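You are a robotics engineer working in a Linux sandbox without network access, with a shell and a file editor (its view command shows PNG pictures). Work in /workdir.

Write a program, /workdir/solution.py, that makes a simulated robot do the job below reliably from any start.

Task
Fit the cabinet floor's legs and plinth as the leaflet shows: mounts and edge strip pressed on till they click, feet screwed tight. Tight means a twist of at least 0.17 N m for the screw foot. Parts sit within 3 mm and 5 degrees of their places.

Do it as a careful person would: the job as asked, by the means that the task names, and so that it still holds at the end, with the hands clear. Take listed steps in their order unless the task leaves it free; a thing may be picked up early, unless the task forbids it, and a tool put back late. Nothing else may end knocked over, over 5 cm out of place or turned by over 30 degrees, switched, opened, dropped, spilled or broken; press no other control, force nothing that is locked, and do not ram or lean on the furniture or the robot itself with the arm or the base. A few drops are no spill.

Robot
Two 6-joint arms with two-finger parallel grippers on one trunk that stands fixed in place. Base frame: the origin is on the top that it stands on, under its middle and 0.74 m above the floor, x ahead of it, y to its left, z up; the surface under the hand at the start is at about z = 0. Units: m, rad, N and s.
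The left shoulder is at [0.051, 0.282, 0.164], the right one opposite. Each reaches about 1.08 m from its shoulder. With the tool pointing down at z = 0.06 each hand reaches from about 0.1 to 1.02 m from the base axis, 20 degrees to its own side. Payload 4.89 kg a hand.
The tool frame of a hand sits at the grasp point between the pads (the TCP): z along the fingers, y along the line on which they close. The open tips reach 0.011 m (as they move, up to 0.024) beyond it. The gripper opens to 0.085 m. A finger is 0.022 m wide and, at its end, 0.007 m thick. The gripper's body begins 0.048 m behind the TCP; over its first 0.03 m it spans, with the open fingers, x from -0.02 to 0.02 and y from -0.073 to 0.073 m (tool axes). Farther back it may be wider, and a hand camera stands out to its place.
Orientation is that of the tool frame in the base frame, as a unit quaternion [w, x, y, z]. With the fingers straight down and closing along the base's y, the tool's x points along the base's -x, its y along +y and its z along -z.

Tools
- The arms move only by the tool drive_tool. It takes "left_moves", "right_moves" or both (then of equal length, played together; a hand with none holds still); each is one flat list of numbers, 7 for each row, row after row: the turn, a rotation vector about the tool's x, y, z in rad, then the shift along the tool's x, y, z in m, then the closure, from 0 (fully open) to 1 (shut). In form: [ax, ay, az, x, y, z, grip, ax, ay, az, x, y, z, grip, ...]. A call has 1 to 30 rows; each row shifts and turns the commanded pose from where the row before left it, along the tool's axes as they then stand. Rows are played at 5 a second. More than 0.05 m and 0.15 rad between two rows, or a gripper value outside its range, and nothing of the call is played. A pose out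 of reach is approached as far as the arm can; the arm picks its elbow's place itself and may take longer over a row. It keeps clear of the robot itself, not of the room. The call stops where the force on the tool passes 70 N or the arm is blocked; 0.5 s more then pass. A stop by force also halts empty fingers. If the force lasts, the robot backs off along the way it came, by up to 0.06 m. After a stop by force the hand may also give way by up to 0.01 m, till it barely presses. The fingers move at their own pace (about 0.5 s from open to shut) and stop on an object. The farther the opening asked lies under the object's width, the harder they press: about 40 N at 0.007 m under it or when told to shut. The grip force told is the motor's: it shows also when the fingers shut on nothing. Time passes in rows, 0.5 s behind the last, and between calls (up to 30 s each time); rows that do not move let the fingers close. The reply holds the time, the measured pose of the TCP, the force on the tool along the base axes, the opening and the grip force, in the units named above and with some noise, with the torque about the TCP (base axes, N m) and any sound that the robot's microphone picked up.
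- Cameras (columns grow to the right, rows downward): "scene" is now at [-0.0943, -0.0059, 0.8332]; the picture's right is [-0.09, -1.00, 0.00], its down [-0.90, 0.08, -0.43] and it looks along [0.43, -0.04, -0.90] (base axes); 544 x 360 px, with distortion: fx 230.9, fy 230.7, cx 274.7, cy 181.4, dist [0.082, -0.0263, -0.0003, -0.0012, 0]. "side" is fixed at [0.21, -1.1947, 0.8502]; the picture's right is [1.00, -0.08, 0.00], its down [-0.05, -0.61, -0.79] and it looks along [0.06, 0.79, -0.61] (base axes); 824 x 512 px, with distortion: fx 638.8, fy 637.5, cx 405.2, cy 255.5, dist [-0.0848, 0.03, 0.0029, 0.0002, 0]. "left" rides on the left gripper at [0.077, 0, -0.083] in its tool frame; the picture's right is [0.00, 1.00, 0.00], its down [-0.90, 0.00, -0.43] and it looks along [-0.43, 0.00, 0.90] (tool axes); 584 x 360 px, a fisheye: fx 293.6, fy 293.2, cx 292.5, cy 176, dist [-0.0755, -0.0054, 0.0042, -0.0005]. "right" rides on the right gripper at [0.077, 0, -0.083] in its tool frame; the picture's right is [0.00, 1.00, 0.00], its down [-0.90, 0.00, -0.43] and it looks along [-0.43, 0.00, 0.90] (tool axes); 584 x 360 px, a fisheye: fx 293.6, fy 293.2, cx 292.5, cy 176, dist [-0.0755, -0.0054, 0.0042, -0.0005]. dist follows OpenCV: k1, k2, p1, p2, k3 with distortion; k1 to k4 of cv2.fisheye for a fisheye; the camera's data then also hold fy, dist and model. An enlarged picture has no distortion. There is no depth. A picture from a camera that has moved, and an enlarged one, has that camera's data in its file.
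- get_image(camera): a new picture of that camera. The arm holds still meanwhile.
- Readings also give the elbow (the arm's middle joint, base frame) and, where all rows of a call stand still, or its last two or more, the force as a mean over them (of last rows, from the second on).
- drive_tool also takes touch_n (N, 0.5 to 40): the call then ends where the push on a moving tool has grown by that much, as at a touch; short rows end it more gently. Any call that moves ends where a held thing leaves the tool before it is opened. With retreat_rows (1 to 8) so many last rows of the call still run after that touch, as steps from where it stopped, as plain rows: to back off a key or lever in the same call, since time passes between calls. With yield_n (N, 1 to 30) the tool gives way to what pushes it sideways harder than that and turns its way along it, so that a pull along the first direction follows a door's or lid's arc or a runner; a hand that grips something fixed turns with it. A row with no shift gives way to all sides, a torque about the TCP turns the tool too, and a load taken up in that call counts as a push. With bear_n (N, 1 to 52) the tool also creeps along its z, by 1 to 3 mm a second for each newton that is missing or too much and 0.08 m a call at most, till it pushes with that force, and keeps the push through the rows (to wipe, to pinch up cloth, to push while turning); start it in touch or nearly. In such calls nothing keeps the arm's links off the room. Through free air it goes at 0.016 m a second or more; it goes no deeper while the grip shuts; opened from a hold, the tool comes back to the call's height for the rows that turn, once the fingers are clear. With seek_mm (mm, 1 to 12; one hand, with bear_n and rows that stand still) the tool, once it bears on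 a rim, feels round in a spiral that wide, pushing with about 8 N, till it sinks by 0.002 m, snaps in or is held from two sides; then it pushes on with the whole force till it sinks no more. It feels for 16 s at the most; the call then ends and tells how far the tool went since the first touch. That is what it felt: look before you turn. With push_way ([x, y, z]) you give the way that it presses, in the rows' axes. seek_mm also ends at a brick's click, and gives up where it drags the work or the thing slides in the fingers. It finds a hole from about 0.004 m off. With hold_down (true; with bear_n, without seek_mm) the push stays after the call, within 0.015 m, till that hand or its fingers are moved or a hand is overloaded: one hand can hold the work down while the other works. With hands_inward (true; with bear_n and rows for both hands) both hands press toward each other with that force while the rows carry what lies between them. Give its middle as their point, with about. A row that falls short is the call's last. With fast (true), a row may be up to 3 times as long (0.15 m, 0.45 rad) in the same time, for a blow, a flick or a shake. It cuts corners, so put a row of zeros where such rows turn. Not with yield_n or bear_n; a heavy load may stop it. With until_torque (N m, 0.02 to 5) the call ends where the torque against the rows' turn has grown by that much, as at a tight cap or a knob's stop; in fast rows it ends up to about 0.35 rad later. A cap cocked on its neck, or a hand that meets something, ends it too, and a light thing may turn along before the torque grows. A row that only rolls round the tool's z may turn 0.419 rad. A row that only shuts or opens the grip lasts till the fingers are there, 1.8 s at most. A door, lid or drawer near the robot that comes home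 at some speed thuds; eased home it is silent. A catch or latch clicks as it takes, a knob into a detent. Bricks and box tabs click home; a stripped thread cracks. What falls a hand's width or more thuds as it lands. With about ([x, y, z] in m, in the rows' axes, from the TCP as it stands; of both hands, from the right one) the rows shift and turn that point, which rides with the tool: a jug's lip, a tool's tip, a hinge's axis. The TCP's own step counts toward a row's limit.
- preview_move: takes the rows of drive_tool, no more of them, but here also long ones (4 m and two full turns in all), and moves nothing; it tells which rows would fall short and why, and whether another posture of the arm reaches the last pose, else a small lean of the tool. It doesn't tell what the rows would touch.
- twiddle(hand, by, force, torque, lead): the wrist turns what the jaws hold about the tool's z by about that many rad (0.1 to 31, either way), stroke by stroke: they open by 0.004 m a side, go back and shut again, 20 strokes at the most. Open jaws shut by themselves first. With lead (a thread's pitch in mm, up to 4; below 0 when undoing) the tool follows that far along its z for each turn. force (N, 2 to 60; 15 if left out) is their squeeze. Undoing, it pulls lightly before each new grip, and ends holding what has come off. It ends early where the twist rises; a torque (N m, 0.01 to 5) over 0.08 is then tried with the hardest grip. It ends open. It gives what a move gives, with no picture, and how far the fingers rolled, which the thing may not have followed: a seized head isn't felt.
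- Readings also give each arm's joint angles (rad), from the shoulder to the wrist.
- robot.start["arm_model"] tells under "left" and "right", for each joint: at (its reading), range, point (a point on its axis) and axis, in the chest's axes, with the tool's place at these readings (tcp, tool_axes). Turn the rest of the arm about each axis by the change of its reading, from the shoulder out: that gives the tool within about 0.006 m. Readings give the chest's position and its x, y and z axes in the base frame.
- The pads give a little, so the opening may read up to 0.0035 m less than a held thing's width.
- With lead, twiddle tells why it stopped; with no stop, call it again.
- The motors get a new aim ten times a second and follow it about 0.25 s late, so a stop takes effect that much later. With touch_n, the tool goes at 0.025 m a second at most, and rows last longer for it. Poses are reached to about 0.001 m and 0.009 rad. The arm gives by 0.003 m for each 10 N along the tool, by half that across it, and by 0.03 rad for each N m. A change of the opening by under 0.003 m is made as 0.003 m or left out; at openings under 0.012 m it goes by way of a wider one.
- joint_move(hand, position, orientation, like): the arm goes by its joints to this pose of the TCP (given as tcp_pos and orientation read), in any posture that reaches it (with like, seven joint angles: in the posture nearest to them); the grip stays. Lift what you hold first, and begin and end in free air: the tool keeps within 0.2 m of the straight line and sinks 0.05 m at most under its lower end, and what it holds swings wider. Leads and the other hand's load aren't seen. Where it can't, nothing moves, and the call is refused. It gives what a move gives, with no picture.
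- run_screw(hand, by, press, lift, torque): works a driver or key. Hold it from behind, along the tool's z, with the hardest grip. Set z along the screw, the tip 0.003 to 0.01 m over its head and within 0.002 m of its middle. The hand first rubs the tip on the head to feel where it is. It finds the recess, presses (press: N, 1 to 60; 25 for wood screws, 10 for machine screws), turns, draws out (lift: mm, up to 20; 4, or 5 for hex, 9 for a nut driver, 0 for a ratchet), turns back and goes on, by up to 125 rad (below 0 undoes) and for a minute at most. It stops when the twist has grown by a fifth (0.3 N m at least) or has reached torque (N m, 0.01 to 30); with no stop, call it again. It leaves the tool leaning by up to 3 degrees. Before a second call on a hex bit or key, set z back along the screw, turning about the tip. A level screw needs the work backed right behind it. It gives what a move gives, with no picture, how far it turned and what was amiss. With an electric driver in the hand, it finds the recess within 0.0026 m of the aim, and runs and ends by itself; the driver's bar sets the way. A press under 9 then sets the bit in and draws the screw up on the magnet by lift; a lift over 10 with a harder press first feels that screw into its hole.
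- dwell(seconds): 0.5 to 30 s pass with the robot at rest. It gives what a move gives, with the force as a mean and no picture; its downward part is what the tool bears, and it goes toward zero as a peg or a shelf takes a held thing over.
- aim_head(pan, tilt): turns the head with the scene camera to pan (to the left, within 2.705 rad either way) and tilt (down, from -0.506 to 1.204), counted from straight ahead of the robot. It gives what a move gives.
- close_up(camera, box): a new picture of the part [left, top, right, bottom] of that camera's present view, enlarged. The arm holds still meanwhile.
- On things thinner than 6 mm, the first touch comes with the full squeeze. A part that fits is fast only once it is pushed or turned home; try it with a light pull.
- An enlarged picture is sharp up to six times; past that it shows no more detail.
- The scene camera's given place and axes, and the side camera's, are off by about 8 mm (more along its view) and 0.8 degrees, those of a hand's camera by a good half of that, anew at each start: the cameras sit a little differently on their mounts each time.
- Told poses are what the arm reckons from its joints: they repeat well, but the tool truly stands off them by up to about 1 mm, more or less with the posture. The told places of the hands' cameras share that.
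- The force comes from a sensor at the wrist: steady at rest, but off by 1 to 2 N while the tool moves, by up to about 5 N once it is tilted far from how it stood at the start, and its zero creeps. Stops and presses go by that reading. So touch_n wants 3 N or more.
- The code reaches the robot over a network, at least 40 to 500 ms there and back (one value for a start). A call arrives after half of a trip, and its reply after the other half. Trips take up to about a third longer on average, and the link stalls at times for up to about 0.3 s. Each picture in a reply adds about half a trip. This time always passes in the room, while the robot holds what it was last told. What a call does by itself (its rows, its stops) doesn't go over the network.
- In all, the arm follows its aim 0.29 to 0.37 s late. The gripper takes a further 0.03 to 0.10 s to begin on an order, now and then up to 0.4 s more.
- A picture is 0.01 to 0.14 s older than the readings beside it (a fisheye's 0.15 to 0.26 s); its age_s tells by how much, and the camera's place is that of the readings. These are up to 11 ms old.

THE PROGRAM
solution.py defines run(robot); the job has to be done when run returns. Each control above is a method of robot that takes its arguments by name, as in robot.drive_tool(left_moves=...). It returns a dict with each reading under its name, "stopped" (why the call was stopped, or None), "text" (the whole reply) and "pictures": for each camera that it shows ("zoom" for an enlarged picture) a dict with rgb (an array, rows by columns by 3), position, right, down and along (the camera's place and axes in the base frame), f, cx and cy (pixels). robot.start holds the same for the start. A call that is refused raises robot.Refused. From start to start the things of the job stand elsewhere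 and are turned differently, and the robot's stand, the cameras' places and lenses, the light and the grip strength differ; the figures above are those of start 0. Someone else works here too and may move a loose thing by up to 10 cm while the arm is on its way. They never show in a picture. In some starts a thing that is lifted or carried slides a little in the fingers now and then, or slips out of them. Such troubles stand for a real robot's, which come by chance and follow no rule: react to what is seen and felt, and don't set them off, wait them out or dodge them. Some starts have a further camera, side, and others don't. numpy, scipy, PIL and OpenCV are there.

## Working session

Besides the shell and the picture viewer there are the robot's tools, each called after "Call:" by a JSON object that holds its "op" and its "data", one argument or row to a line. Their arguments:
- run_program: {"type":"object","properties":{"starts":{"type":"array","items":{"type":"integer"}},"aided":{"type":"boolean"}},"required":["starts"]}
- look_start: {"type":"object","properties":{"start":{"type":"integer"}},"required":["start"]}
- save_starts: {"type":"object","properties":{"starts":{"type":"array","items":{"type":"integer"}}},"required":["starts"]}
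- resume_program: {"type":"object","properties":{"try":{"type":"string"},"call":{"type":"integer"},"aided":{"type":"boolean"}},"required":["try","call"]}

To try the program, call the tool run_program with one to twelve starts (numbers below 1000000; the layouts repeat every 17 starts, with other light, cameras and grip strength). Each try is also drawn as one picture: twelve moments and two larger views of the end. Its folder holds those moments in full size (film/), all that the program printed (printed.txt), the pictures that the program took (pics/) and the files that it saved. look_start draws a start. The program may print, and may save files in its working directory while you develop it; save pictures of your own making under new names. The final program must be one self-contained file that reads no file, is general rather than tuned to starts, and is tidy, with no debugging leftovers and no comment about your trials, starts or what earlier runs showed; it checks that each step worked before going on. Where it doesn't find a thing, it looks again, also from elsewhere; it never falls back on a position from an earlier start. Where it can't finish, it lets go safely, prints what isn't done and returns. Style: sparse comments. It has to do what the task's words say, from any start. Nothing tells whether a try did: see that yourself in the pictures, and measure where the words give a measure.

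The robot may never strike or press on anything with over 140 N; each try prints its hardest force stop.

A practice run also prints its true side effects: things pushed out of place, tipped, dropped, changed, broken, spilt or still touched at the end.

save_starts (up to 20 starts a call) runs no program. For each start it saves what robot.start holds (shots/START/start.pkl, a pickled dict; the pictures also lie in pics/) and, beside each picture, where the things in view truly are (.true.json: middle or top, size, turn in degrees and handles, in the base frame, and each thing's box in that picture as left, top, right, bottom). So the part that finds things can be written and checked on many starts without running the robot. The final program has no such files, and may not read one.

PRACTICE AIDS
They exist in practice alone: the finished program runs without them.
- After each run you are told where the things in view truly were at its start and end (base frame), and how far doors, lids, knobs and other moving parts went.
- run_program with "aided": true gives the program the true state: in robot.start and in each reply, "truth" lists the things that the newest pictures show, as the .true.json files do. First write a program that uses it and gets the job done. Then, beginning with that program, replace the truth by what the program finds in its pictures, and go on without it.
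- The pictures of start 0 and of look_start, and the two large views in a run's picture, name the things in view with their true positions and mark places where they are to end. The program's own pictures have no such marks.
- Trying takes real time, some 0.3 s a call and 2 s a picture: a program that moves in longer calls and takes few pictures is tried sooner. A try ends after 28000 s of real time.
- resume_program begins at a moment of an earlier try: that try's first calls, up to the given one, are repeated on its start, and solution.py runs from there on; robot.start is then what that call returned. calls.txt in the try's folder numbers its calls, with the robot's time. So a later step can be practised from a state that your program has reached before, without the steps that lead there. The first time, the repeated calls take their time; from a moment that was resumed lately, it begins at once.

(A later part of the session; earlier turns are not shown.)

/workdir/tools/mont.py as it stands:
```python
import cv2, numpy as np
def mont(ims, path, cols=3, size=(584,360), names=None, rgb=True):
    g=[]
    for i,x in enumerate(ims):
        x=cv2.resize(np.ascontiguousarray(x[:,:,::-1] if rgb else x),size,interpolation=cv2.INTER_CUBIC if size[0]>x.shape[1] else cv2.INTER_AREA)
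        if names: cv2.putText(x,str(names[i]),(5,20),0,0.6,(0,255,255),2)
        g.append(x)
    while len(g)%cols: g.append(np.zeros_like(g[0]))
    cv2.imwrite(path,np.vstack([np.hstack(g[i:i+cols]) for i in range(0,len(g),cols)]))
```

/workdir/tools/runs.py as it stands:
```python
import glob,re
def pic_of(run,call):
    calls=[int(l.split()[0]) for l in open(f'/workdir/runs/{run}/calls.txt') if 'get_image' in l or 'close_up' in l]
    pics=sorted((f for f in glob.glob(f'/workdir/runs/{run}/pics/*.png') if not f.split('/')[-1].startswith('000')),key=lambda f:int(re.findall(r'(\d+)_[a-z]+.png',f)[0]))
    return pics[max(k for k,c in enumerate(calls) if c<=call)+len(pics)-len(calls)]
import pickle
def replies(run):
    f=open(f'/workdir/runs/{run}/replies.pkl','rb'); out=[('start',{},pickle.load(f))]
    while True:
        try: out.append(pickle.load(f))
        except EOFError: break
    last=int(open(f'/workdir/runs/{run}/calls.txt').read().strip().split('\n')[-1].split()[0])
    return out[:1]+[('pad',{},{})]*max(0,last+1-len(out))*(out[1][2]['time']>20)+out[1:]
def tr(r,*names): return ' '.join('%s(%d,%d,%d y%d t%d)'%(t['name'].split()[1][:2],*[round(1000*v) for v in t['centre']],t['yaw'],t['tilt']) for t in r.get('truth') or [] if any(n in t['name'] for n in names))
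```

```bash
cd /workdir && cat exp/seq.py && cat runs/079_start239/printed.txt && tail -130 runs/079_start239/calls.txt | tr '\n' ';' && ls runs/079_start239/pics | tail -60 | tr '\n' ' '
```

```text
import sys,json,os; sys.path[:0]=['tools']
from runs import pic_of
from mont import mont
import cv2,numpy as np
run=sys.argv[1]
calls=[(int(l.split()[0]),l.split()[1]) for l in open(f'runs/{run}/calls.txt') if 'get_image' in l]
if len(sys.argv)==2 or sys.argv[2]=='list':
    a,b=map(int,sys.argv[3:5]) if len(sys.argv)>3 else (0,9999)
    out=[]
    for c,t in calls:
        if a<=c<=b:
            p=pic_of(run,c); j=json.load(open(p[:-4]+'.json')); P,A=np.array(j['position']),np.array(j['along']); hit=P-A*(P[2]-0.03)/A[2]
            out.append('%d%s(%d,%d,h%d)'%(c,p.split('_')[-1][0].upper(),100*hit[0],100*hit[1],100*P[2]))
    print(' '.join(out))
else:
    cs=list(map(int,sys.argv[2:]))
    if os.path.exists('v/a.png'): os.remove('v/a.png')
    mont([cv2.imread(pic_of(run,c))[:,:,::-1] for c in cs],'v/a.png',3,(500,308),[str(c) for c in cs])
Setback: a foot was not gripped well
Setback: the left arm was held up (stopped in row 6 (left hand): the held thing left the tool; the commanded pose is now the measured one)
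Setback: no way was found to move a strip
Setback: no way was found to move a strip
Setback: no way was found to move a strip
Setback: no way was found to move a strip
Setback: no way was found to move a strip
Setback: no way was found to move a strip
Setback: no way was found to move a strip
Setback: no way was found to move a strip
Setback: no way was found to move a strip
Setback: no way was found to move a strip
Setback: no way was found to move a strip
Setback: no way was found to move a strip
Setback: no way was found to move a strip
Not done: a strip is not fitted
456 953.2 s get_image;457 954.9 s drive_tool;458 958.3 s drive_tool;459 959.5 s drive_tool;460 965.1 s drive_tool;461 966.7 s drive_tool;462 967.8 s drive_tool;463 971.7 s drive_tool;464 972.9 s drive_tool;465 978.5 s drive_tool;466 980.1 s drive_tool;467 981.1 s drive_tool;468 985.1 s drive_tool;469 987.4 s drive_tool;470 992.4 s drive_tool;471 995.0 s drive_tool;472 996.6 s drive_tool;473 997.6 s drive_tool;474 1001.6 s drive_tool;475 1003.9 s drive_tool;476 1007.1 s drive_tool;477 1008.7 s drive_tool;478 1010.3 s drive_tool;479 1011.9 s drive_tool;480 1013.5 s drive_tool;481 1015.8 s drive_tool;482 1017.8 s drive_tool;483 1017.9 s get_image;484 1022.9 s drive_tool;485 1023.0 s get_image;486 1024.8 s drive_tool;487 1028.2 s drive_tool;488 1029.4 s drive_tool;489 1031.6 s drive_tool;490 1033.6 s drive_tool;491 1035.6 s drive_tool;492 1037.6 s drive_tool;493 1039.6 s drive_tool;494 1041.0 s drive_tool;495 1042.6 s drive_tool;496 1044.0 s drive_tool;497 1046.0 s drive_tool;498 1046.1 s get_image;499 1050.5 s drive_tool;500 1050.6 s get_image;501 1052.3 s drive_tool;502 1055.7 s drive_tool;503 1057.1 s drive_tool;504 1059.1 s drive_tool;505 1062.0 s drive_tool;506 1062.1 s get_image;507 1064.7 s drive_tool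;508 1067.8 s drive_tool;509 1067.9 s get_image;510 1068.1 s get_image;511 1070.3 s drive_tool;512 1070.4 s get_image;513 1070.6 s get_image;514 1072.6 s drive_tool;515 1075.8 s drive_tool;516 1077.5 s drive_tool;517 1078.9 s drive_tool;518 1080.9 s drive_tool;519 1081.0 s get_image;520 1083.3 s drive_tool;521 1083.4 s get_image;522 1087.1 s drive_tool;523 1087.2 s get_image;524 1090.8 s drive_tool;525 1090.9 s get_image;526 1092.7 s drive_tool;527 1096.1 s drive_tool;528 1097.3 s drive_tool;529 1099.0 s drive_tool;530 1101.7 s drive_tool;531 1101.8 s get_image;532 1104.8 s drive_tool;533 1104.8 s get_image;534 1107.5 s drive_tool;535 1107.7 s get_image;536 1110.8 s drive_tool;537 1110.9 s get_image;538 1115.8 s drive_tool;539 1115.9 s get_image;540 1118.6 s drive_tool;541 1118.7 s get_image;542 1121.4 s drive_tool;543 1121.5 s get_image;544 1124.2 s drive_tool;545 1124.3 s get_image;546 1127.0 s drive_tool;547 1127.2 s get_image;548 1132.6 s drive_tool;549 1132.7 s get_image;550 1136.4 s drive_tool;551 1136.5 s get_image;552 1140.9 s drive_tool;553 1141.0 s get_image;554 1144.7 s drive_tool;555 1144.8 s get_image;556 1149.2 s drive_tool;557 1149.4 s get_image;558 1153.1 s drive_tool;559 1153.2 s get_image;560 1157.5 s drive_tool;561 1157.6 s get_image;562 1161.3 s drive_tool;563 1161.4 s get_image;564 1165.8 s drive_tool;565 1165.9 s get_image;566 1169.6 s drive_tool;567 1169.7 s get_image;568 1174.0 s drive_tool;569 1174.1 s get_image;570 1177.8 s drive_tool;571 1177.9 s get_image;572 1182.2 s drive_tool;573 1182.3 s get_image;574 1186.0 s drive_tool;575 1186.1 s get_image;576 1190.4 s drive_tool;577 1190.5 s get_image;578 1194.2 s drive_tool;579 1194.3 s get_image;580 1198.7 s drive_tool;581 1198.8 s get_image;582 1202.5 s drive_tool;583 1202.6 s get_image;584 1207.5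 s drive_tool;585 1210.7 s drive_tool;573_left.json 573_left.png 575_left.json 575_left.png 577_left.json 577_left.png 583_left.json 583_left.png 585_left.json 585_left.png 588_left.json 588_left.png 590_left.json 590_left.png 592_left.json 592_left.png 594_left.json 594_left.png 596_left.json 596_left.png 598_left.json 598_left.png 600_left.json 600_left.png 602_left.json 602_left.png 604_left.json 604_left.png 606_left.json 606_left.png 608_left.json 608_left.png 610_left.json 610_left.png 612_left.json 612_left.png 614_left.json 614_left.png 616_left.json 616_left.png 618_left.json 618_left.png 621_left.json 621_left.png 623_left.json 623_left.png 625_left.json 625_left.png 627_left.json 627_left.png 629_left.json 629_left.png 631_left.json 631_left.png 633_left.json 633_left.png 635_left.json 635_left.png 637_left.json 637_left.png 
```

View /workdir/runs/079_start239/film.png

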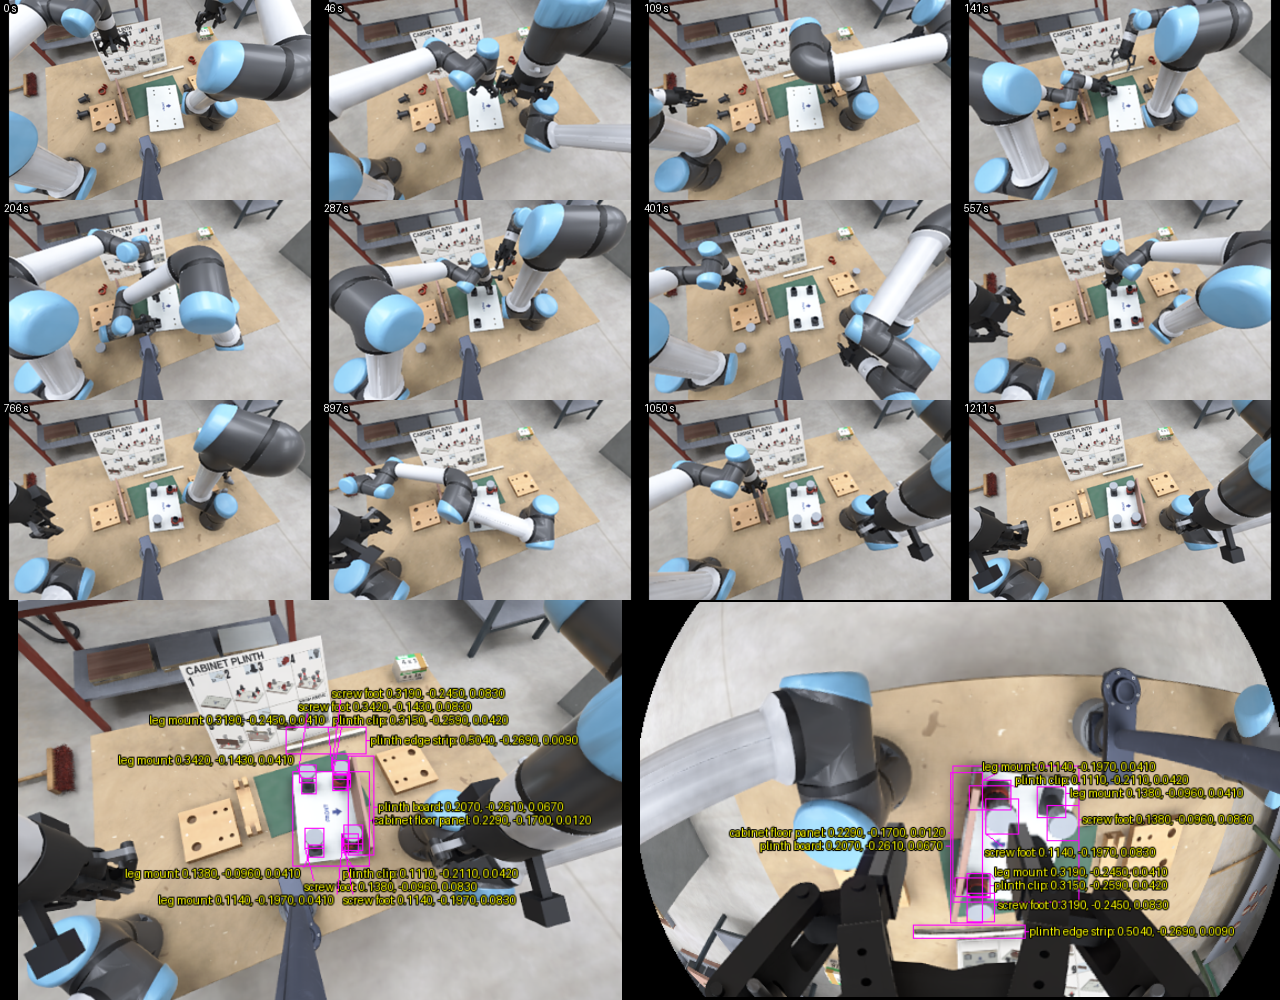

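```bash
cd /workdir && python exp/seq.py 079_start239 list 0 600; cat src/j_plan.py 2>/dev/null | head -5; ls src; wc -l src/*
```

```text
4R(42,-33,h48) 7R(29,-10,h47) 9L(43,32,h48) 12L(29,10,h48) 15L(18,-16,h29) 17L(25,-21,h29) 19L(25,-12,h29) 21L(20,-17,h27) 23L(60,44,h45) 25L(31,63,h44) 27R(18,-14,h29) 29R(27,-15,h29) 31R(22,-22,h29) 33R(20,-16,h27) 35R(59,-44,h44) 37R(31,-64,h44) 40L(44,29,h9) 46L(32,-22,h23) 50L(33,-19,h19) 51R(23,-6,h15) 53L(33,-19,h17) 54R(23,-6,h15) 66L(34,-14,h20) 69R(34,28,h11) 75R(13,-19,h22) 78R(13,-16,h18) 79L(8,-6,h21) 81R(13,-15,h17) 82L(8,-6,h21) 93R(13,-10,h18) 96R(30,-36,h19) 102R(63,21,h16) 107R(59,24,h15) 110L(60,24,h16) 116L(31,-25,h22) 119L(31,-26,h18) 120R(25,-14,h16) 122L(31,-26,h17) 123R(25,-14,h16) 134L(32,-24,h21) 137L(21,-35,h21) 143L(48,33,h22) 148L(50,34,h21) 150L(47,33,h14) 156L(43,31,h23) 161L(48,33,h20) 163L(48,34,h16) 170L(11,-18,h22) 173L(12,-17,h18) 174R(20,-16,h21) 176L(12,-17,h17) 177R(20,-16,h21) 187L(11,-20,h21) 189L(46,17,h17) 195L(31,-26,h24) 198L(31,-25,h20) 199R(50,-31,h23) 201L(32,-24,h18) 202R(50,-31,h23) 207L(31,-25,h20) 210R(53,-49,h17) 216R(10,-22,h23) 219R(11,-20,h20) 220L(-12,-22,h18) 222R(11,-19,h18) 223L(-12,-22,h18) 228R(11,-20,h19) 231R(19,15,h20) 237R(32,-17,h27) 240R(32,-16,h23) 241L(6,-15,h20) 243R(33,-15,h21) 244L(6,-15,h20) 249R(32,-17,h28) 253R(30,-14,h26) 281R(31,-11,h25) 283R(34,-58,h21) 290R(34,-59,h21) 292R(34,-59,h21) 294R(35,-63,h32) 296R(19,-57,h23) 298R(19,-57,h20) 301R(11,22,h20) 307R(17,-9,h27) 310R(15,-9,h23) 311L(14,-37,h20) 313R(15,-9,h21) 314L(14,-37,h20) 320R(18,-10,h27) 322R(11,-11,h26) 349R(10,-8,h25) 351R(15,-7,h25) 365R(16,-7,h26) 367R(27,-64,h14) 373R(21,-25,h29) 376R(23,-24,h26) 377L(44,-45,h21) 379R(23,-24,h24) 380L(44,-45,h21) 385R(27,-24,h28) 388L(30,-21,h26) 415L(33,-21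,h25) 418R(19,-58,h17) 425R(70,25,h12) 430R(59,31,h8) 432R(61,30,h18) 435L(64,28,h14) 441L(2,-25,h30) 444L(4,-24,h26) 445R(22,-19,h27) 447L(4,-23,h24) 448R(22,-19,h27) 453L(8,-21,h28) 456L(11,-16,h26) 483L(14,-17,h25) 485L(10,-22,h25) 498L(10,-23,h26) 500L(36,5,h23) 506L(24,-26,h27) 509L(23,-26,h24) 510R(37,-19,h33) 512L(22,-25,h22) 513R(37,-19,h33) 519L(23,-26,h25) 521L(22,-26,h32) 523L(19,-27,h32) 525L(48,-26,h18) 531L(47,-27,h42) 533L(50,-25,h15) 535L(49,-26,h23) 537L(49,-26,h16) 539L(48,-27,h21) 541L(50,-27,h15) 543L(48,-26,h19) 545L(49,-27,h15) 547L(48,-25,h19) 549L(49,-27,h16) 551L(48,-26,h21) 553L(50,-27,h16) 555L(48,-26,h21) 557L(49,-27,h16) 559L(48,-26,h21) 561L(49,-27,h16) 563L(48,-26,h21) 565L(50,-27,h16) 567L(48,-26,h21) 569L(50,-27,h16) 571L(48,-26,h21) 573L(49,-27,h16) 575L(48,-26,h21) 577L(50,-27,h16) 579L(48,-26,h21) 581L(50,-27,h16) 583L(48,-26,h21)


# ---------------------------------------------------------------- choosing grasps

class Grasps:
a_geom.py
b_solid.py
c_arm.py
d_kit.py
e_view.py
f_fit.py
g_find.py
h_robot.py
i_survey.py
j_plan.py
k_carry.py
l_job.py
    89 src/a_geom.py
    77 src/b_solid.py
   190 src/c_arm.py
    98 src/d_kit.py
   112 src/e_view.py
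   110 src/f_fit.py
   320 src/g_find.py
   268 src/h_robot.py
   147 src/i_survey.py
   227 src/j_plan.py
   212 src/k_carry.py
   570 src/l_job.py
  2420 total
```

```bash
cd /workdir && cat src/l_job.py
```

```text
# ---------------------------------------------------------------- the job

TIGHT, HEAD = 0.23, 0.0516
PLINTH, STRIP_SEAT = np.array([0, -0.0902, 0.0083]), 0.066
SLIDING = np.array([0.003, 0.003, 0.05, 0.005, 0.005, 0.0008])
TIPPING = np.array([0.03, 0.003, 0.005, 0.003, 0.002, 0.0007])


class Slot:
    """A part's place in the panel's frame; entry is how far above it the part first meets its mate."""

    def __init__(self, kind, place, entry, spins):
        self.kind, self.entry, self.part, self.done = kind, entry, None, False
        self.turned, self.pops, self.views = 0.0, None, []
        self.places = [shift(*place) @ spin(2 * math.pi * k / spins) for k in range(spins)]
        self.place = self.places[0]


class Job(Carrier):
    def __init__(self, robot):
        super().__init__(robot)
        self.board, self.strip = Slot(BOARD, PLINTH, 0.0265, 2), Slot(STRIP, PLINTH + STRIP_SEAT * Z, 0.0125, 2)
        self.feet = [Slot(FOOT, (x, y, 0.034), 0.016, 24) for x, y in SEATS]
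        self.steps = [[Slot(MOUNT, (x, y, 0), 0.011, 2) for x, y in SEATS],
                      [Slot(CLIP, (x, y, 0.0045), 0.0455, 1) for x, y in SEATS[:2]],
                      self.feet, [self.board], [self.strip]]
        self.slots = [slot for step in self.steps for slot in step]
        self.upright, self.regrips, self.hitches = False, 0, (Setback, robot.Refused, ValueError, LookupError)

    @property
    def up(self):
        return self.panel.T[:3, 2]

    def assembly(self):
        return [self.panel] + [slot.part for slot in self.slots if slot.part]

    def loose(self, *kinds):
        return [t for t in self.things if t.kind in kinds and t not in self.assembly()]

    def arrange(self):
        for slot in self.slots:
            if slot.part:
                slot.part.T = self.panel.T @ slot.place

    def follow_panel(self, views):
        body, before = [t for t in self.assembly() if t.kind in (PANEL, MOUNT, FOOT)], self.panel.T
        for reach in 0.005, 0.015:
            score = support(fit(body, views, self.blockers(body), SLIDING, reach))
            if score < 0.6:
                self.panel.T = before
            self.arrange()
            if score >= 0.6:
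                return True
        return False

    def find_panel(self):
        """Looks for the panel from farther off; tells whether it was found."""
        self.views = []
        for _ in range(2):
            self.look(self.panel.T[:3, 3] + 0.04 * Z, 0.38, unlike=self.views, but=self.assembly())
        if self.follow_panel(self.views):
            return True
        for seen in find(PANEL, self.views, self.top, [t for t in self.things if t not in self.assembly()], 1)[:1]:
            self.panel.T = min(seen.T, seen.T @ spin(math.pi), key=lambda T: apart(T, self.panel.T)[1])
            self.arrange()
        return self.follow_panel(self.views)

    def track(self, views):
        """Follows the panel, which slides a little whenever it is worked on; tells whether the views were enough."""
        if self.follow_panel(views):
            return True
        if not self.find_panel():
            raise Setback("the panel was not found")
        return False

    def low_side(self, afresh):
        """The side to which the panel tips, in its own frame, or None if it lies level."""
        if afresh:
            self.views, body = [], self.assembly()
            for _ in range(3):
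                self.look(self.panel.centre(), 0.3, unlike=self.views, but=body)
            for reach in 0.01, 0.004:
                fit(body, self.views, self.blockers(body), LOOSE, reach)
            self.track(self.views)
        side = min((X, -X, Y, -Y), key=lambda way: self.panel.T[2, :3] @ way)
        return side if self.panel.T[2, :3] @ side < -0.012 else None

    def free_slide(self, side):
        """The longest shift of the panel away from one of its sides that leaves room for the other things."""
        rim = np.vstack([t.kind.balls(t.T) for t in self.assembly()])[:, :3]
        solids = self.blockers(self.assembly()) + self.fixtures + POST + [s for h in self.hands for s in h.base()]
        small = [s for t in self.loose(MOUNT, CLIP, FOOT) for s in t.solids()]
        ways = [far * spin(yaw_of(self.panel.T) + turn)[:3, :3] @ -side
                for far in (0.08, 0.06, 0.045) for turn in (0, 0.15, -0.15, 0.3, -0.3)]
        return next((way for way in ways if gaps(small, rim + way).min() > 0.03
                     and min(gaps(solids, rim + t * way).min() for t in (0.5, 1)) > 0.002), None)

    def level_panel(self):
        """A panel that tips over the mat's edge is pushed onto the mat, for the plinth needs it level."""
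        for afresh in False, True:
            side = self.low_side(afresh)
            way = None if side is None else self.free_slide(side)
            if way is None:
                return
        edge, gap = side * (0.169, 0.119, 0) - 0.01 * Z, 0.008 * unit(way)
        tips = Grasps(PANEL, 0.06, [(edge, 90 * abs(side[0]), lean, 0, 0) for lean in (0, 12, -12, 24, -24)])
        hand, T = self.reach(self.panel, tips, [self.panel.T, moved(self.panel.T, way / 2)])
        if hand.feel(T, 5):
            raise Setback("the fingers met something beside the panel")
        hand.feel(moved(T, gap + way), 30)
        slid = hand.T[:3, 3] - T[:3, 3] - gap
        self.panel.T, hand.exit = moved(self.panel.T, slid), moved(hand.exit, slid)
        self.arrange()
        hand.move(moved(T, slid), 0.004)
        hand.leave()
        self.low_side(True)

    def track_plinth(self, hands):
        """Measures how the board stands in its clips, which can tip outward; the strip's place follows it."""
        slots, trials, views = [slot for slot in (self.board, self.strip) if slot.part], [], []
        for _ in range(2):
            views += filter(None, [self.look(slots[-1].part.centre(), 0.28, hands, views, self.assembly())])
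        self.track(views)
        blockers, foot = self.blockers([slot.part for slot in slots]), self.panel.T @ shift(*PLINTH)
        for lean in -0.03, 0.02, 0.07, 0.12, 0.17:
            T = foot @ pose(rot(X * lean))
            body = [Thing(BOARD, T), Thing(STRIP, T @ shift(z=STRIP_SEAT))][:len(slots)]
            score = support(fit(body, views, blockers, TIPPING, 0.004, self.panel.T[:3, :3]))
            trials.append((score - 10 * max(body[0].T[:3, 2] @ self.panel.T[:3, 1] - 0.015, 0), body))
        score, body = ranked(trials)[0]
        if find_ends(body, views, blockers) > 0.003:
            score = support(fit(body, views, blockers, TIPPING, 0.004, self.panel.T[:3, :3]))
        if score < 0.5:
            raise Setback("the plinth is not in its clips")
        self.board.place = inv(self.panel.T) @ body[0].T
        self.strip.places = [self.board.place @ shift(z=STRIP_SEAT) @ spin(turn) for turn in (0, math.pi)]
        self.strip.place = self.strip.places[0]
        self.arrange()
        return score

    # ------------------------------------------------------------ joining

    def line_up(self, hand, slot, target):
        """Brings the held part to just above its place, correcting by eye."""
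        slot.place = min(slot.places, key=lambda place: apart(self.panel.T @ place, target)[1])
        goal = lambda height: self.panel.T @ shift(z=height) @ slot.place @ inv(hand.hold)
        self.go(hand, goal(slot.entry + 0.06), [goal(0)])
        if not self.track([hand.picture()]):
            self.go(hand, goal(slot.entry + 0.06), [goal(0)])
        hand.exit = hand.T
        hand.feel(goal(slot.entry + 0.025), 6, 0.005)
        watchers = self.watch(hand, slot.views)
        for _ in range(4):
            views = [h.picture() for h in watchers]
            self.follow_panel(views)
            score = self.check_hold(hand, views)
            T = goal(slot.entry + 0.007)
            if np.isnan(hand.solve(goal(0))[0, 0]) or not self.fits(hand, T, []):
                raise Setback(f"the {slot.kind.name} has shifted too far in the fingers")
            dist, angle = apart(hand.T, T)
            hand.move(T, 0.01)
            if dist < 0.0015 and angle < 0.03:
                break
        slot.views = slot.views[-3:] + views[1:]
        if score < 0.45 and slot.kind not in LONG:
            raise Setback(f"it is not clear how the {slot.kind.name} sits in the fingers")
        self.make_room(hand, hand.solve(goal(0)))
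        hand.zero()

    def height(self, hand, slot):
        """How far the held part is above its place."""
        return (inv(self.panel.T @ slot.place) @ hand.T @ hand.hold)[2, 3]

    def lower(self, hand, slot, height, force=5):
        hand.feel(moved(hand.T, self.up * (height - self.height(hand, slot))), force, 0.003)
        return self.height(hand, slot)

    def sink(self, hand, slot, height, **options):
        """Presses lightly until the held part is down at a height or sinks no more."""
        before = self.height(hand, slot)
        for _ in range(6):
            hand.press(10, -self.up, **options)
            now = self.height(hand, slot)
            if now < height or now > before - 0.002:
                return now
            before = now
        return before

    def click_in(self, hand, slot):
        self.lower(hand, slot, slot.entry - 0.004)
        snaps = self.state["snaps"]
        if self.sink(hand, slot, 0.005) > slot.entry - 0.004:
            hand.press(20, -self.up, seek_mm=4)
        for force in 32, 42, 52:
            if self.state["snaps"] == snaps and -0.004 < self.height(hand, slot) < slot.entry - 0.003:
                hand.press(force, -self.up, 8)
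        hand.relax()
        return self.state["snaps"] > snaps

    def cap(self, hand, slot):
        """A strip that stays high rests on the board with its side; one that sinks half way, with its end wall."""
        self.lower(hand, slot, slot.entry - 0.004)
        if self.sink(hand, slot, 0.0025, yield_n=2) > 0.007:
            hand.press(12, -self.up, seek_mm=4)
            self.sink(hand, slot, 0.0025, yield_n=2)
        if self.height(hand, slot) > 0.0025:
            return False
        self.bear_on_strip(hand, [32])
        hand.hold = inv(hand.T) @ moved(hand.T @ hand.hold, -self.up * self.height(hand, slot))
        return True

    def slide_on(self, hand, slot):
        if self.lower(hand, slot, -0.001) > 0.002 and self.sink(hand, slot, 0.002) > slot.entry - 0.004:
            hand.press(12, -self.up, seek_mm=3)
        if 0.002 < self.height(hand, slot) < slot.entry - 0.004:
            self.sink(hand, slot, 0.002)
        hand.relax()
        return self.height(hand, slot) < 0.003

    def drop_in(self, hand, slot):
        """A foot is let go just above its thread, which would jerk the mount loose if the foot were held."""
        return self.lower(hand, slot, 0.0138, 4) < 0.0148

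    def seat(self, hand, slot, target):
        engage = {MOUNT: self.click_in, CLIP: self.slide_on, FOOT: self.drop_in, BOARD: self.slide_on, STRIP: self.cap}
        for _ in range(3):
            self.line_up(hand, slot, target)
            if engage[slot.kind](hand, slot):
                break
            hand.relax()
            hand.leave()
            if slot.kind is STRIP:
                self.track_plinth([hand.other])
        else:
            raise Setback(f"a {slot.kind.name} did not go in")
        slot.part, slot.done, hand.load = hand.load, slot.kind is not FOOT, None
        if slot.kind is FOOT:
            slot.place, slot.turned = shift(z=0.012) @ slot.place, 0.0
        if slot.kind is STRIP and self.unsnapped() <= 0:
            self.straighten(hand)
        else:
            hand.relax()
        self.withdraw(hand)

    def withdraw(self, hand):
        self.arrange()
        self.let_go(hand)
        self.track([hand.picture()])

    # ------------------------------------------------------------ the plinth

    def bear_on_strip(self, hand, forces):
        """Pushes the strip toward the bases of the mounts; a push straight down would lever them out."""
        snaps, aim = self.state["snaps"], (0, SEATS[0][1] - 0.017, 0)
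        way = unit(apply(self.panel.T, aim) - apply(self.panel.T @ self.strip.place, (0, 0, 0.015)))
        for force in forces:
            if self.state["snaps"] == snaps:
                hand.press(force, way, 8, yield_n=2)
        if self.state["snaps"] > snaps:
            self.strip.pops = self.state["pops"]
        hand.press(2, -self.up, 8, yield_n=2)

    def press_strip(self):
        """Presses the strip home with the fingertips; if it has never clicked, it is taken off and put on anew."""
        self.track_plinth(self.hands)
        slot = self.strip
        tips = Grasps(STRIP, 0, [((x, 0, 0.019), a, 0, 0, 12 * abs(x)) for x in (0, 0.03, -0.03) for a in (0, 90)])
        hand, T = self.reach(slot.part, tips, [slot.part.T])
        if hand.feel(moved(T, -0.01 * Z), 4, 0.003):
            self.bear_on_strip(hand, [12, 32, 42])
        hand.leave()
        if slot.pops is None and self.unsnapped() > 0:
            self.track_plinth(self.hands)
            hand, target = self.grip_strip(), slot.part.T
            hand.load, hand.origin, slot.part, slot.done = slot.part, self.homes[STRIP], None, False
            hand.leave()
            self.track_plinth([hand.other])
            self.seat(hand, slot, target)

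    def grip_strip(self):
        strip = self.strip.part
        move = self.moves(strip, [strip.T], LIFT, True)[0]
        if not move:
            raise NoWay("there is no room to grip the plinth")
        hand, T = move.hand, strip.T @ move.grasp @ shift(z=0.004)
        hand.opening = move.opening
        self.go(hand, T @ shift(z=-STAND_OFF), [T])
        self.close_on(hand, strip, T, move.width)
        return hand

    def straighten(self, hand):
        """Draws the gripped plinth outward until the clips' rings bear on the mounts, and eases its weight onto
        them there; let go in any other way, it tips the clips."""
        hand.exit = hand.T @ shift(z=-STAND_OFF)
        end = spin(math.pi * ((self.panel.T[:3, 0] @ (hand.T @ hand.hold)[:3, 0]) < 0))
        grasp = shift(z=STRIP_SEAT) @ end @ inv(hand.hold)
        goal = lambda out, lean: self.panel.T @ shift(*PLINTH + (0, -out, 0.0025)) @ pose(rot(X * -lean)) @ grasp
        self.make_room(hand, hand.solve([goal(0, 0), goal(0.003, 0.05)]))
        hand.move(goal(0, 0), 0.001, 3)
        hand.zero()
        hand.move(goal(0.003, 0.05), 0.001)
        hand.move(goal(0.003, 0.025), 0.001, 3)
        down = hand.T[:3, :3].T @ -self.up
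        for _ in range(15):
            if hand.push() @ down < -2.6:
                break
            hand.rows([(0, 0, 0, *0.0004 * down)] + [np.zeros(6)] * 3)

    def true_up(self):
        """Checks, strictly at first, that the plinth stands upright and centred, and grips it again if it does not."""
        self.track_plinth(self.hands)
        off = np.linalg.norm((self.strip.place[:3, 3] - PLINTH - STRIP_SEAT * Z) * (2, 1, 1))
        self.upright = off < 0.003 + 0.0003 * self.regrips and apart(self.board.place, np.eye(4))[1] < 0.032
        if not self.upright:
            self.regrips += 1
            hand = self.grip_strip()
            self.straighten(hand)
            self.withdraw(hand)

    # ------------------------------------------------------------ the feet

    def free_arc(self, hand, foot, T, depth):
        """Postures along the longest tightening stroke about a tool pose that is free down to a depth."""
        rolls = np.linspace(hand.high[5], hand.low[5], 60)[::hand.sign]
        levels = [np.fmax(*hand.solve([moved(T, Z * -down) @ spin(a) for a in (0, 1)])) for down in (0, depth)]
        postures = np.repeat(np.array(levels)[:, None], 60, 1)
        postures[..., 5] = rolls
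        free = (hand.clearance(postures, self.solids(hand, [foot]), hand_balls(0.064)).reshape(2, -1) > 0.004).all(0)
        edges = np.flatnonzero(np.diff(np.r_[0, free, 0])).reshape(-1, 2)
        first, last = max(edges, key=lambda e: e[1] - e[0], default=(0, 0))
        return postures[0, first:last]

    def hover(self, foot, depth, turning):
        """Brings a hand straight above a foot in its mount; returns it, its free stroke and its grip on the head."""
        grasp = self.grasps[FOOT][0].T[0]
        arcs = [(self.free_arc(hand, foot, foot.T @ grasp, depth), hand) for hand in self.hands]
        arc, hand = max(arcs, key=lambda a: len(a[0]) - 2 * np.abs(a[0][:1] - a[1].q)[:, :3].sum())
        if len(arc) < (8 if turning else 1):
            raise NoWay("there is no room to grip a foot")
        postures = arc[1:-1:6] if turning else arc[len(arc) // 2:][:1]
        grasp = inv(foot.T) @ hand.tool(postures[0])
        hand.opening = 0.066
        self.go(hand, foot.T @ grasp @ shift(z=-0.055), [hand.tool(q) for q in postures])
        if not self.track([hand.picture()]):
            raise Setback("the panel was not where it had been")
        return hand, arc, foot.T @ grasp

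    def screw(self, slot):
        """A foot that has not been turned yet counts as loose until it is felt in its mount."""
        foot, fresh = slot.part, slot.turned == 0
        hand, arc, T = self.hover(foot, 0.015, True)
        slot.part = None if fresh else foot
        self.close_on(hand, foot, T, HEAD)
        slot.part = foot
        while not self.stroke(hand, slot, hand.sign * (hand.q[5] - arc[-1, 5])):
            if slot.turned > 24:
                slot.part = None if fresh and T[2, 3] - hand.T[2, 3] < 0.003 else foot
                raise Setback("a foot turns without getting tight")
            spring = hand.push() * GIVE * Z
            hand.grip(0.064)
            hand.rows([(0, 0, 0, *spring)])
            hand.roll(hand.sign * (hand.q[5] - arc[0, 5]), rest=1)
            hand.grip(HEAD - SQUEEZE)
        slot.place, slot.done = shift(z=0.034 - slot.place[2, 3]) @ slot.place, True
        self.withdraw(hand)

    def stroke(self, hand, slot, angle):
        """Turns the gripped foot by up to an angle, slowly near the end of its thread; tells whether it is tight.
        The push is kept until the fingers open, so that the mount cannot rise."""
        angle = min(angle, max(24.1 - slot.turned, 0.5))
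        fast = float(np.clip(17.0 - slot.turned, 0, max(angle, 0)))
        for part, step, force in (fast, 0.25, 8), (angle - fast, 0.08, 10):
            if part > 0.05:
                before = hand.q[5]
                stopped = hand.roll(part, step, bear_n=force, until_torque=0.16)
                slot.turned += hand.sign * (before - hand.q[5])
                if stopped and self.tighten(hand):
                    return True
        return False

    def tighten(self, hand):
        twists = []
        for _ in range(7):
            hand.roll(0.04, 0.02, 2, bear_n=10)
            twists.append(hand.twist())
            if len(twists) > 2 and np.mean(twists[-3:]) > TIGHT:
                return True
        return False

    def unsnapped(self):
        fitted = sum(slot.done for slot in self.slots if slot.kind in (MOUNT, STRIP))
        return fitted - self.state["snaps"] + self.state["pops"]

    def relatch(self, slot):
        """A mount that has popped takes again once the fingers, reaching past its foot, lift it and push it home."""
        hand, _, T = self.hover(slot.part, 0.04, False)
        hand.exit = hand.T
        hand.move(T @ shift(z=-0.01))
        hand.feel(T @ shift(z=0.04), 4)
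        hand.zero()
        hand.grip(HEAD - SQUEEZE)
        hand.move(moved(hand.T, 0.0035 * self.up), 0.001, 3)
        for force in 8, 18, 25, 32:
            if self.unsnapped() > 0 or force < 10:
                hand.press(force, -self.up, 6, yield_n=1)
        hand.press(2, -self.up, 6, yield_n=1)
        slot.pops = self.state["pops"]
        hand.grip(0.07, 2)
        hand.move(T)
        self.withdraw(hand)

    def secure(self, near):
        """Goes over the push fits, the nearest first, until as many have snapped home as there should be."""
        for slot in sorted(self.feet + [self.strip], key=lambda slot: apart(slot.place, near.place)[0]):
            if slot.done and self.unsnapped() > 0 and slot.pops != self.state["pops"]:
                self.press_strip() if slot is self.strip else self.relatch(slot)

    # ------------------------------------------------------------ the order of work

    def carry(self, move, slot):
        if not self.take(move):
            return False
        if move.sequel:
            self.hand_over(move)
            move = move.sequel
        if move.final:
            self.seat(move.hand, slot, move.target)
        else:
            self.set_down(move.hand, move.target)
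        return True

    def next_move(self, slot):
        """The move that brings a part nearer to a slot, or else one that gets another part out of the way."""
        things, rise = self.loose(slot.kind), slot.entry + 0.06
        targets = [self.panel.T @ place for place in slot.places]
        others = self.loose(MOUNT, CLIP, FOOT, STRIP)
        space = np.vstack([slot.kind.balls(moved(targets[0], Z * up))[:, :3] for up in (0, 0.02, 0.04)])
        for thing in others:
            on_panel = self.panel.solids()[0].distance(thing.centre() * (1, 1, 0.3)) < 0
            if on_panel or gaps(thing.solids(), space).min() < 0.005:
                if thing not in things:
                    return self.detour(thing, [], rise)
                things = [thing]
                break
        move = self.plan(things, targets, rise)
        places = np.array([t.centre() for t in things] + [targets[0][:3, 3]])
        nearest = sorted(others, key=lambda t: gaps(t.solids(), places, most=0.3).min())[:6]
        for thing in [] if move else nearest + self.loose(BOARD):
            self.things.remove(thing)
            helps = thing not in things and self.plan(things, targets, rise)
            self.things.append(thing)
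            move = helps and self.detour(thing, [], rise)
            if move:
                break
        return move

    def free_strip(self):
        """Moves the strip early if the board, once it is fitted, would make it hard to pick up."""
        board = Thing(BOARD, self.panel.T @ self.board.place @ pose(rot(X * 0.12), (0, -0.004, 0)))
        targets, rise = [board.T @ shift(z=STRIP_SEAT) @ spin(turn) for turn in (0, math.pi)], self.strip.entry + 0.06
        for _ in range(3):
            strip = self.locate(STRIP)[0]
            self.things.append(board)
            costs = [move.cost for move in self.moves(strip, targets, rise, True) if move]
            self.things.remove(board)
            move = min(costs, default=9) > 2.6 and self.detour(strip, targets, rise, [board])
            if not move or self.carry(move, self.strip):
                break

    def locate(self, kind):
        """The loose things of a kind, once whatever has gone missing or may have been disturbed has been looked at."""
        if not self.loose(kind) and not self.lost:
            self.lost.append((kind, self.panel.centre()))
        for _ in range(12):
            doubted = [t for t in self.loose(MOUNT, CLIP, FOOT, *LONG) if t.doubted]
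            if self.lost:
                self.search(*self.lost.pop())
            elif doubted:
                self.review(doubted[0], [])
        if not self.loose(kind):
            raise Setback(f"a {kind.name} was not found")
        return self.loose(kind)

    def advance(self, slot):
        """Makes one move toward filling a slot."""
        if not slot.part:
            things = self.locate(slot.kind)
            move = self.next_move(slot)
            if not move:
                for thing in things:
                    thing.doubted = True
                raise NoWay(f"no way was found to move a {slot.kind.name}")
            self.carry(move, slot)
        if slot.part and not slot.done:
            self.screw(slot)

    def persist(self, action, finished=None, tries=3):
        """Repeats an action, recovering from setbacks, until it has led to its end or else has run through once."""
        for _ in range(tries):
            if finished and finished():
                break
            try:
                self.recover()
                action()
                if not finished:
                    break
            except self.hitches as hitch:
                print(f"Setback: {hitch}")

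    def fill(self, slot):
        """Fits a part, and does so again if the check has taken it off."""
        for _ in range(3):
            self.persist(lambda: self.advance(slot), lambda: slot.done, 14)
            if not slot.done:
                return False
            self.check(slot)
            if slot.done:
                return True
        return False

    def check(self, slot):
        """Makes good what the last step may have disturbed."""
        for _ in range(3 if self.strip.done else 1):
            self.persist(lambda: self.secure(slot), lambda: self.unsnapped() <= 0)
            if self.strip.done:
                self.upright = False
                self.persist(self.true_up, lambda: self.upright, 7)
            elif self.board.done:
                self.persist(lambda: self.track_plinth(self.hands))
            if self.unsnapped() <= 0:
                break

    def work(self):
        self.persist(self.survey)
        for step in self.steps if self.homes else []:
            if not self.board.done:
                self.persist(self.level_panel)
            if self.board in step:
                self.persist(self.free_strip)
            away = lambda slot: min(np.linalg.norm((self.panel.T @ slot.place)[:3, 3] - h.shoulder) for h in self.hands)
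            if not all(self.fill(slot) for slot in sorted(step, key=away, reverse=True)):
                return

    def finish(self):
        """Folds the arms up; a thing for which no free place is found is lowered where it is."""
        self.persist(self.recover)
        for hand in self.hands:
            if hand.load:
                hand.zero()
                hand.feel(moved(hand.T, -Z * hand.T[2, 3]), 4)
                self.let_go(hand)
        for hand in self.hands:
            self.persist(lambda: self.park(hand))

    def faults(self):
        faults = [f"a {slot.kind.name} is not fitted" for slot in self.slots if not slot.done]
        faults += ["a mount or the strip has not clicked home"] * (self.unsnapped() > 0)
        return faults + ["the plinth does not stand true"] * (self.strip.done and not self.upright)


def run(robot):
    job = Job(robot)
    for part in job.work, job.finish:
        try:
            part()
        except job.hitches as hitch:
            print(f"Stopped: {hitch}")
    print("Not done: " + "; ".join(job.faults()) if job.faults() else "All parts are fitted.")
```

```bash
cd /workdir && python exp/seq.py 079_start239 35 66 116 199 210 377 445 510 525 533 535 583
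```

```text
(no output)
```

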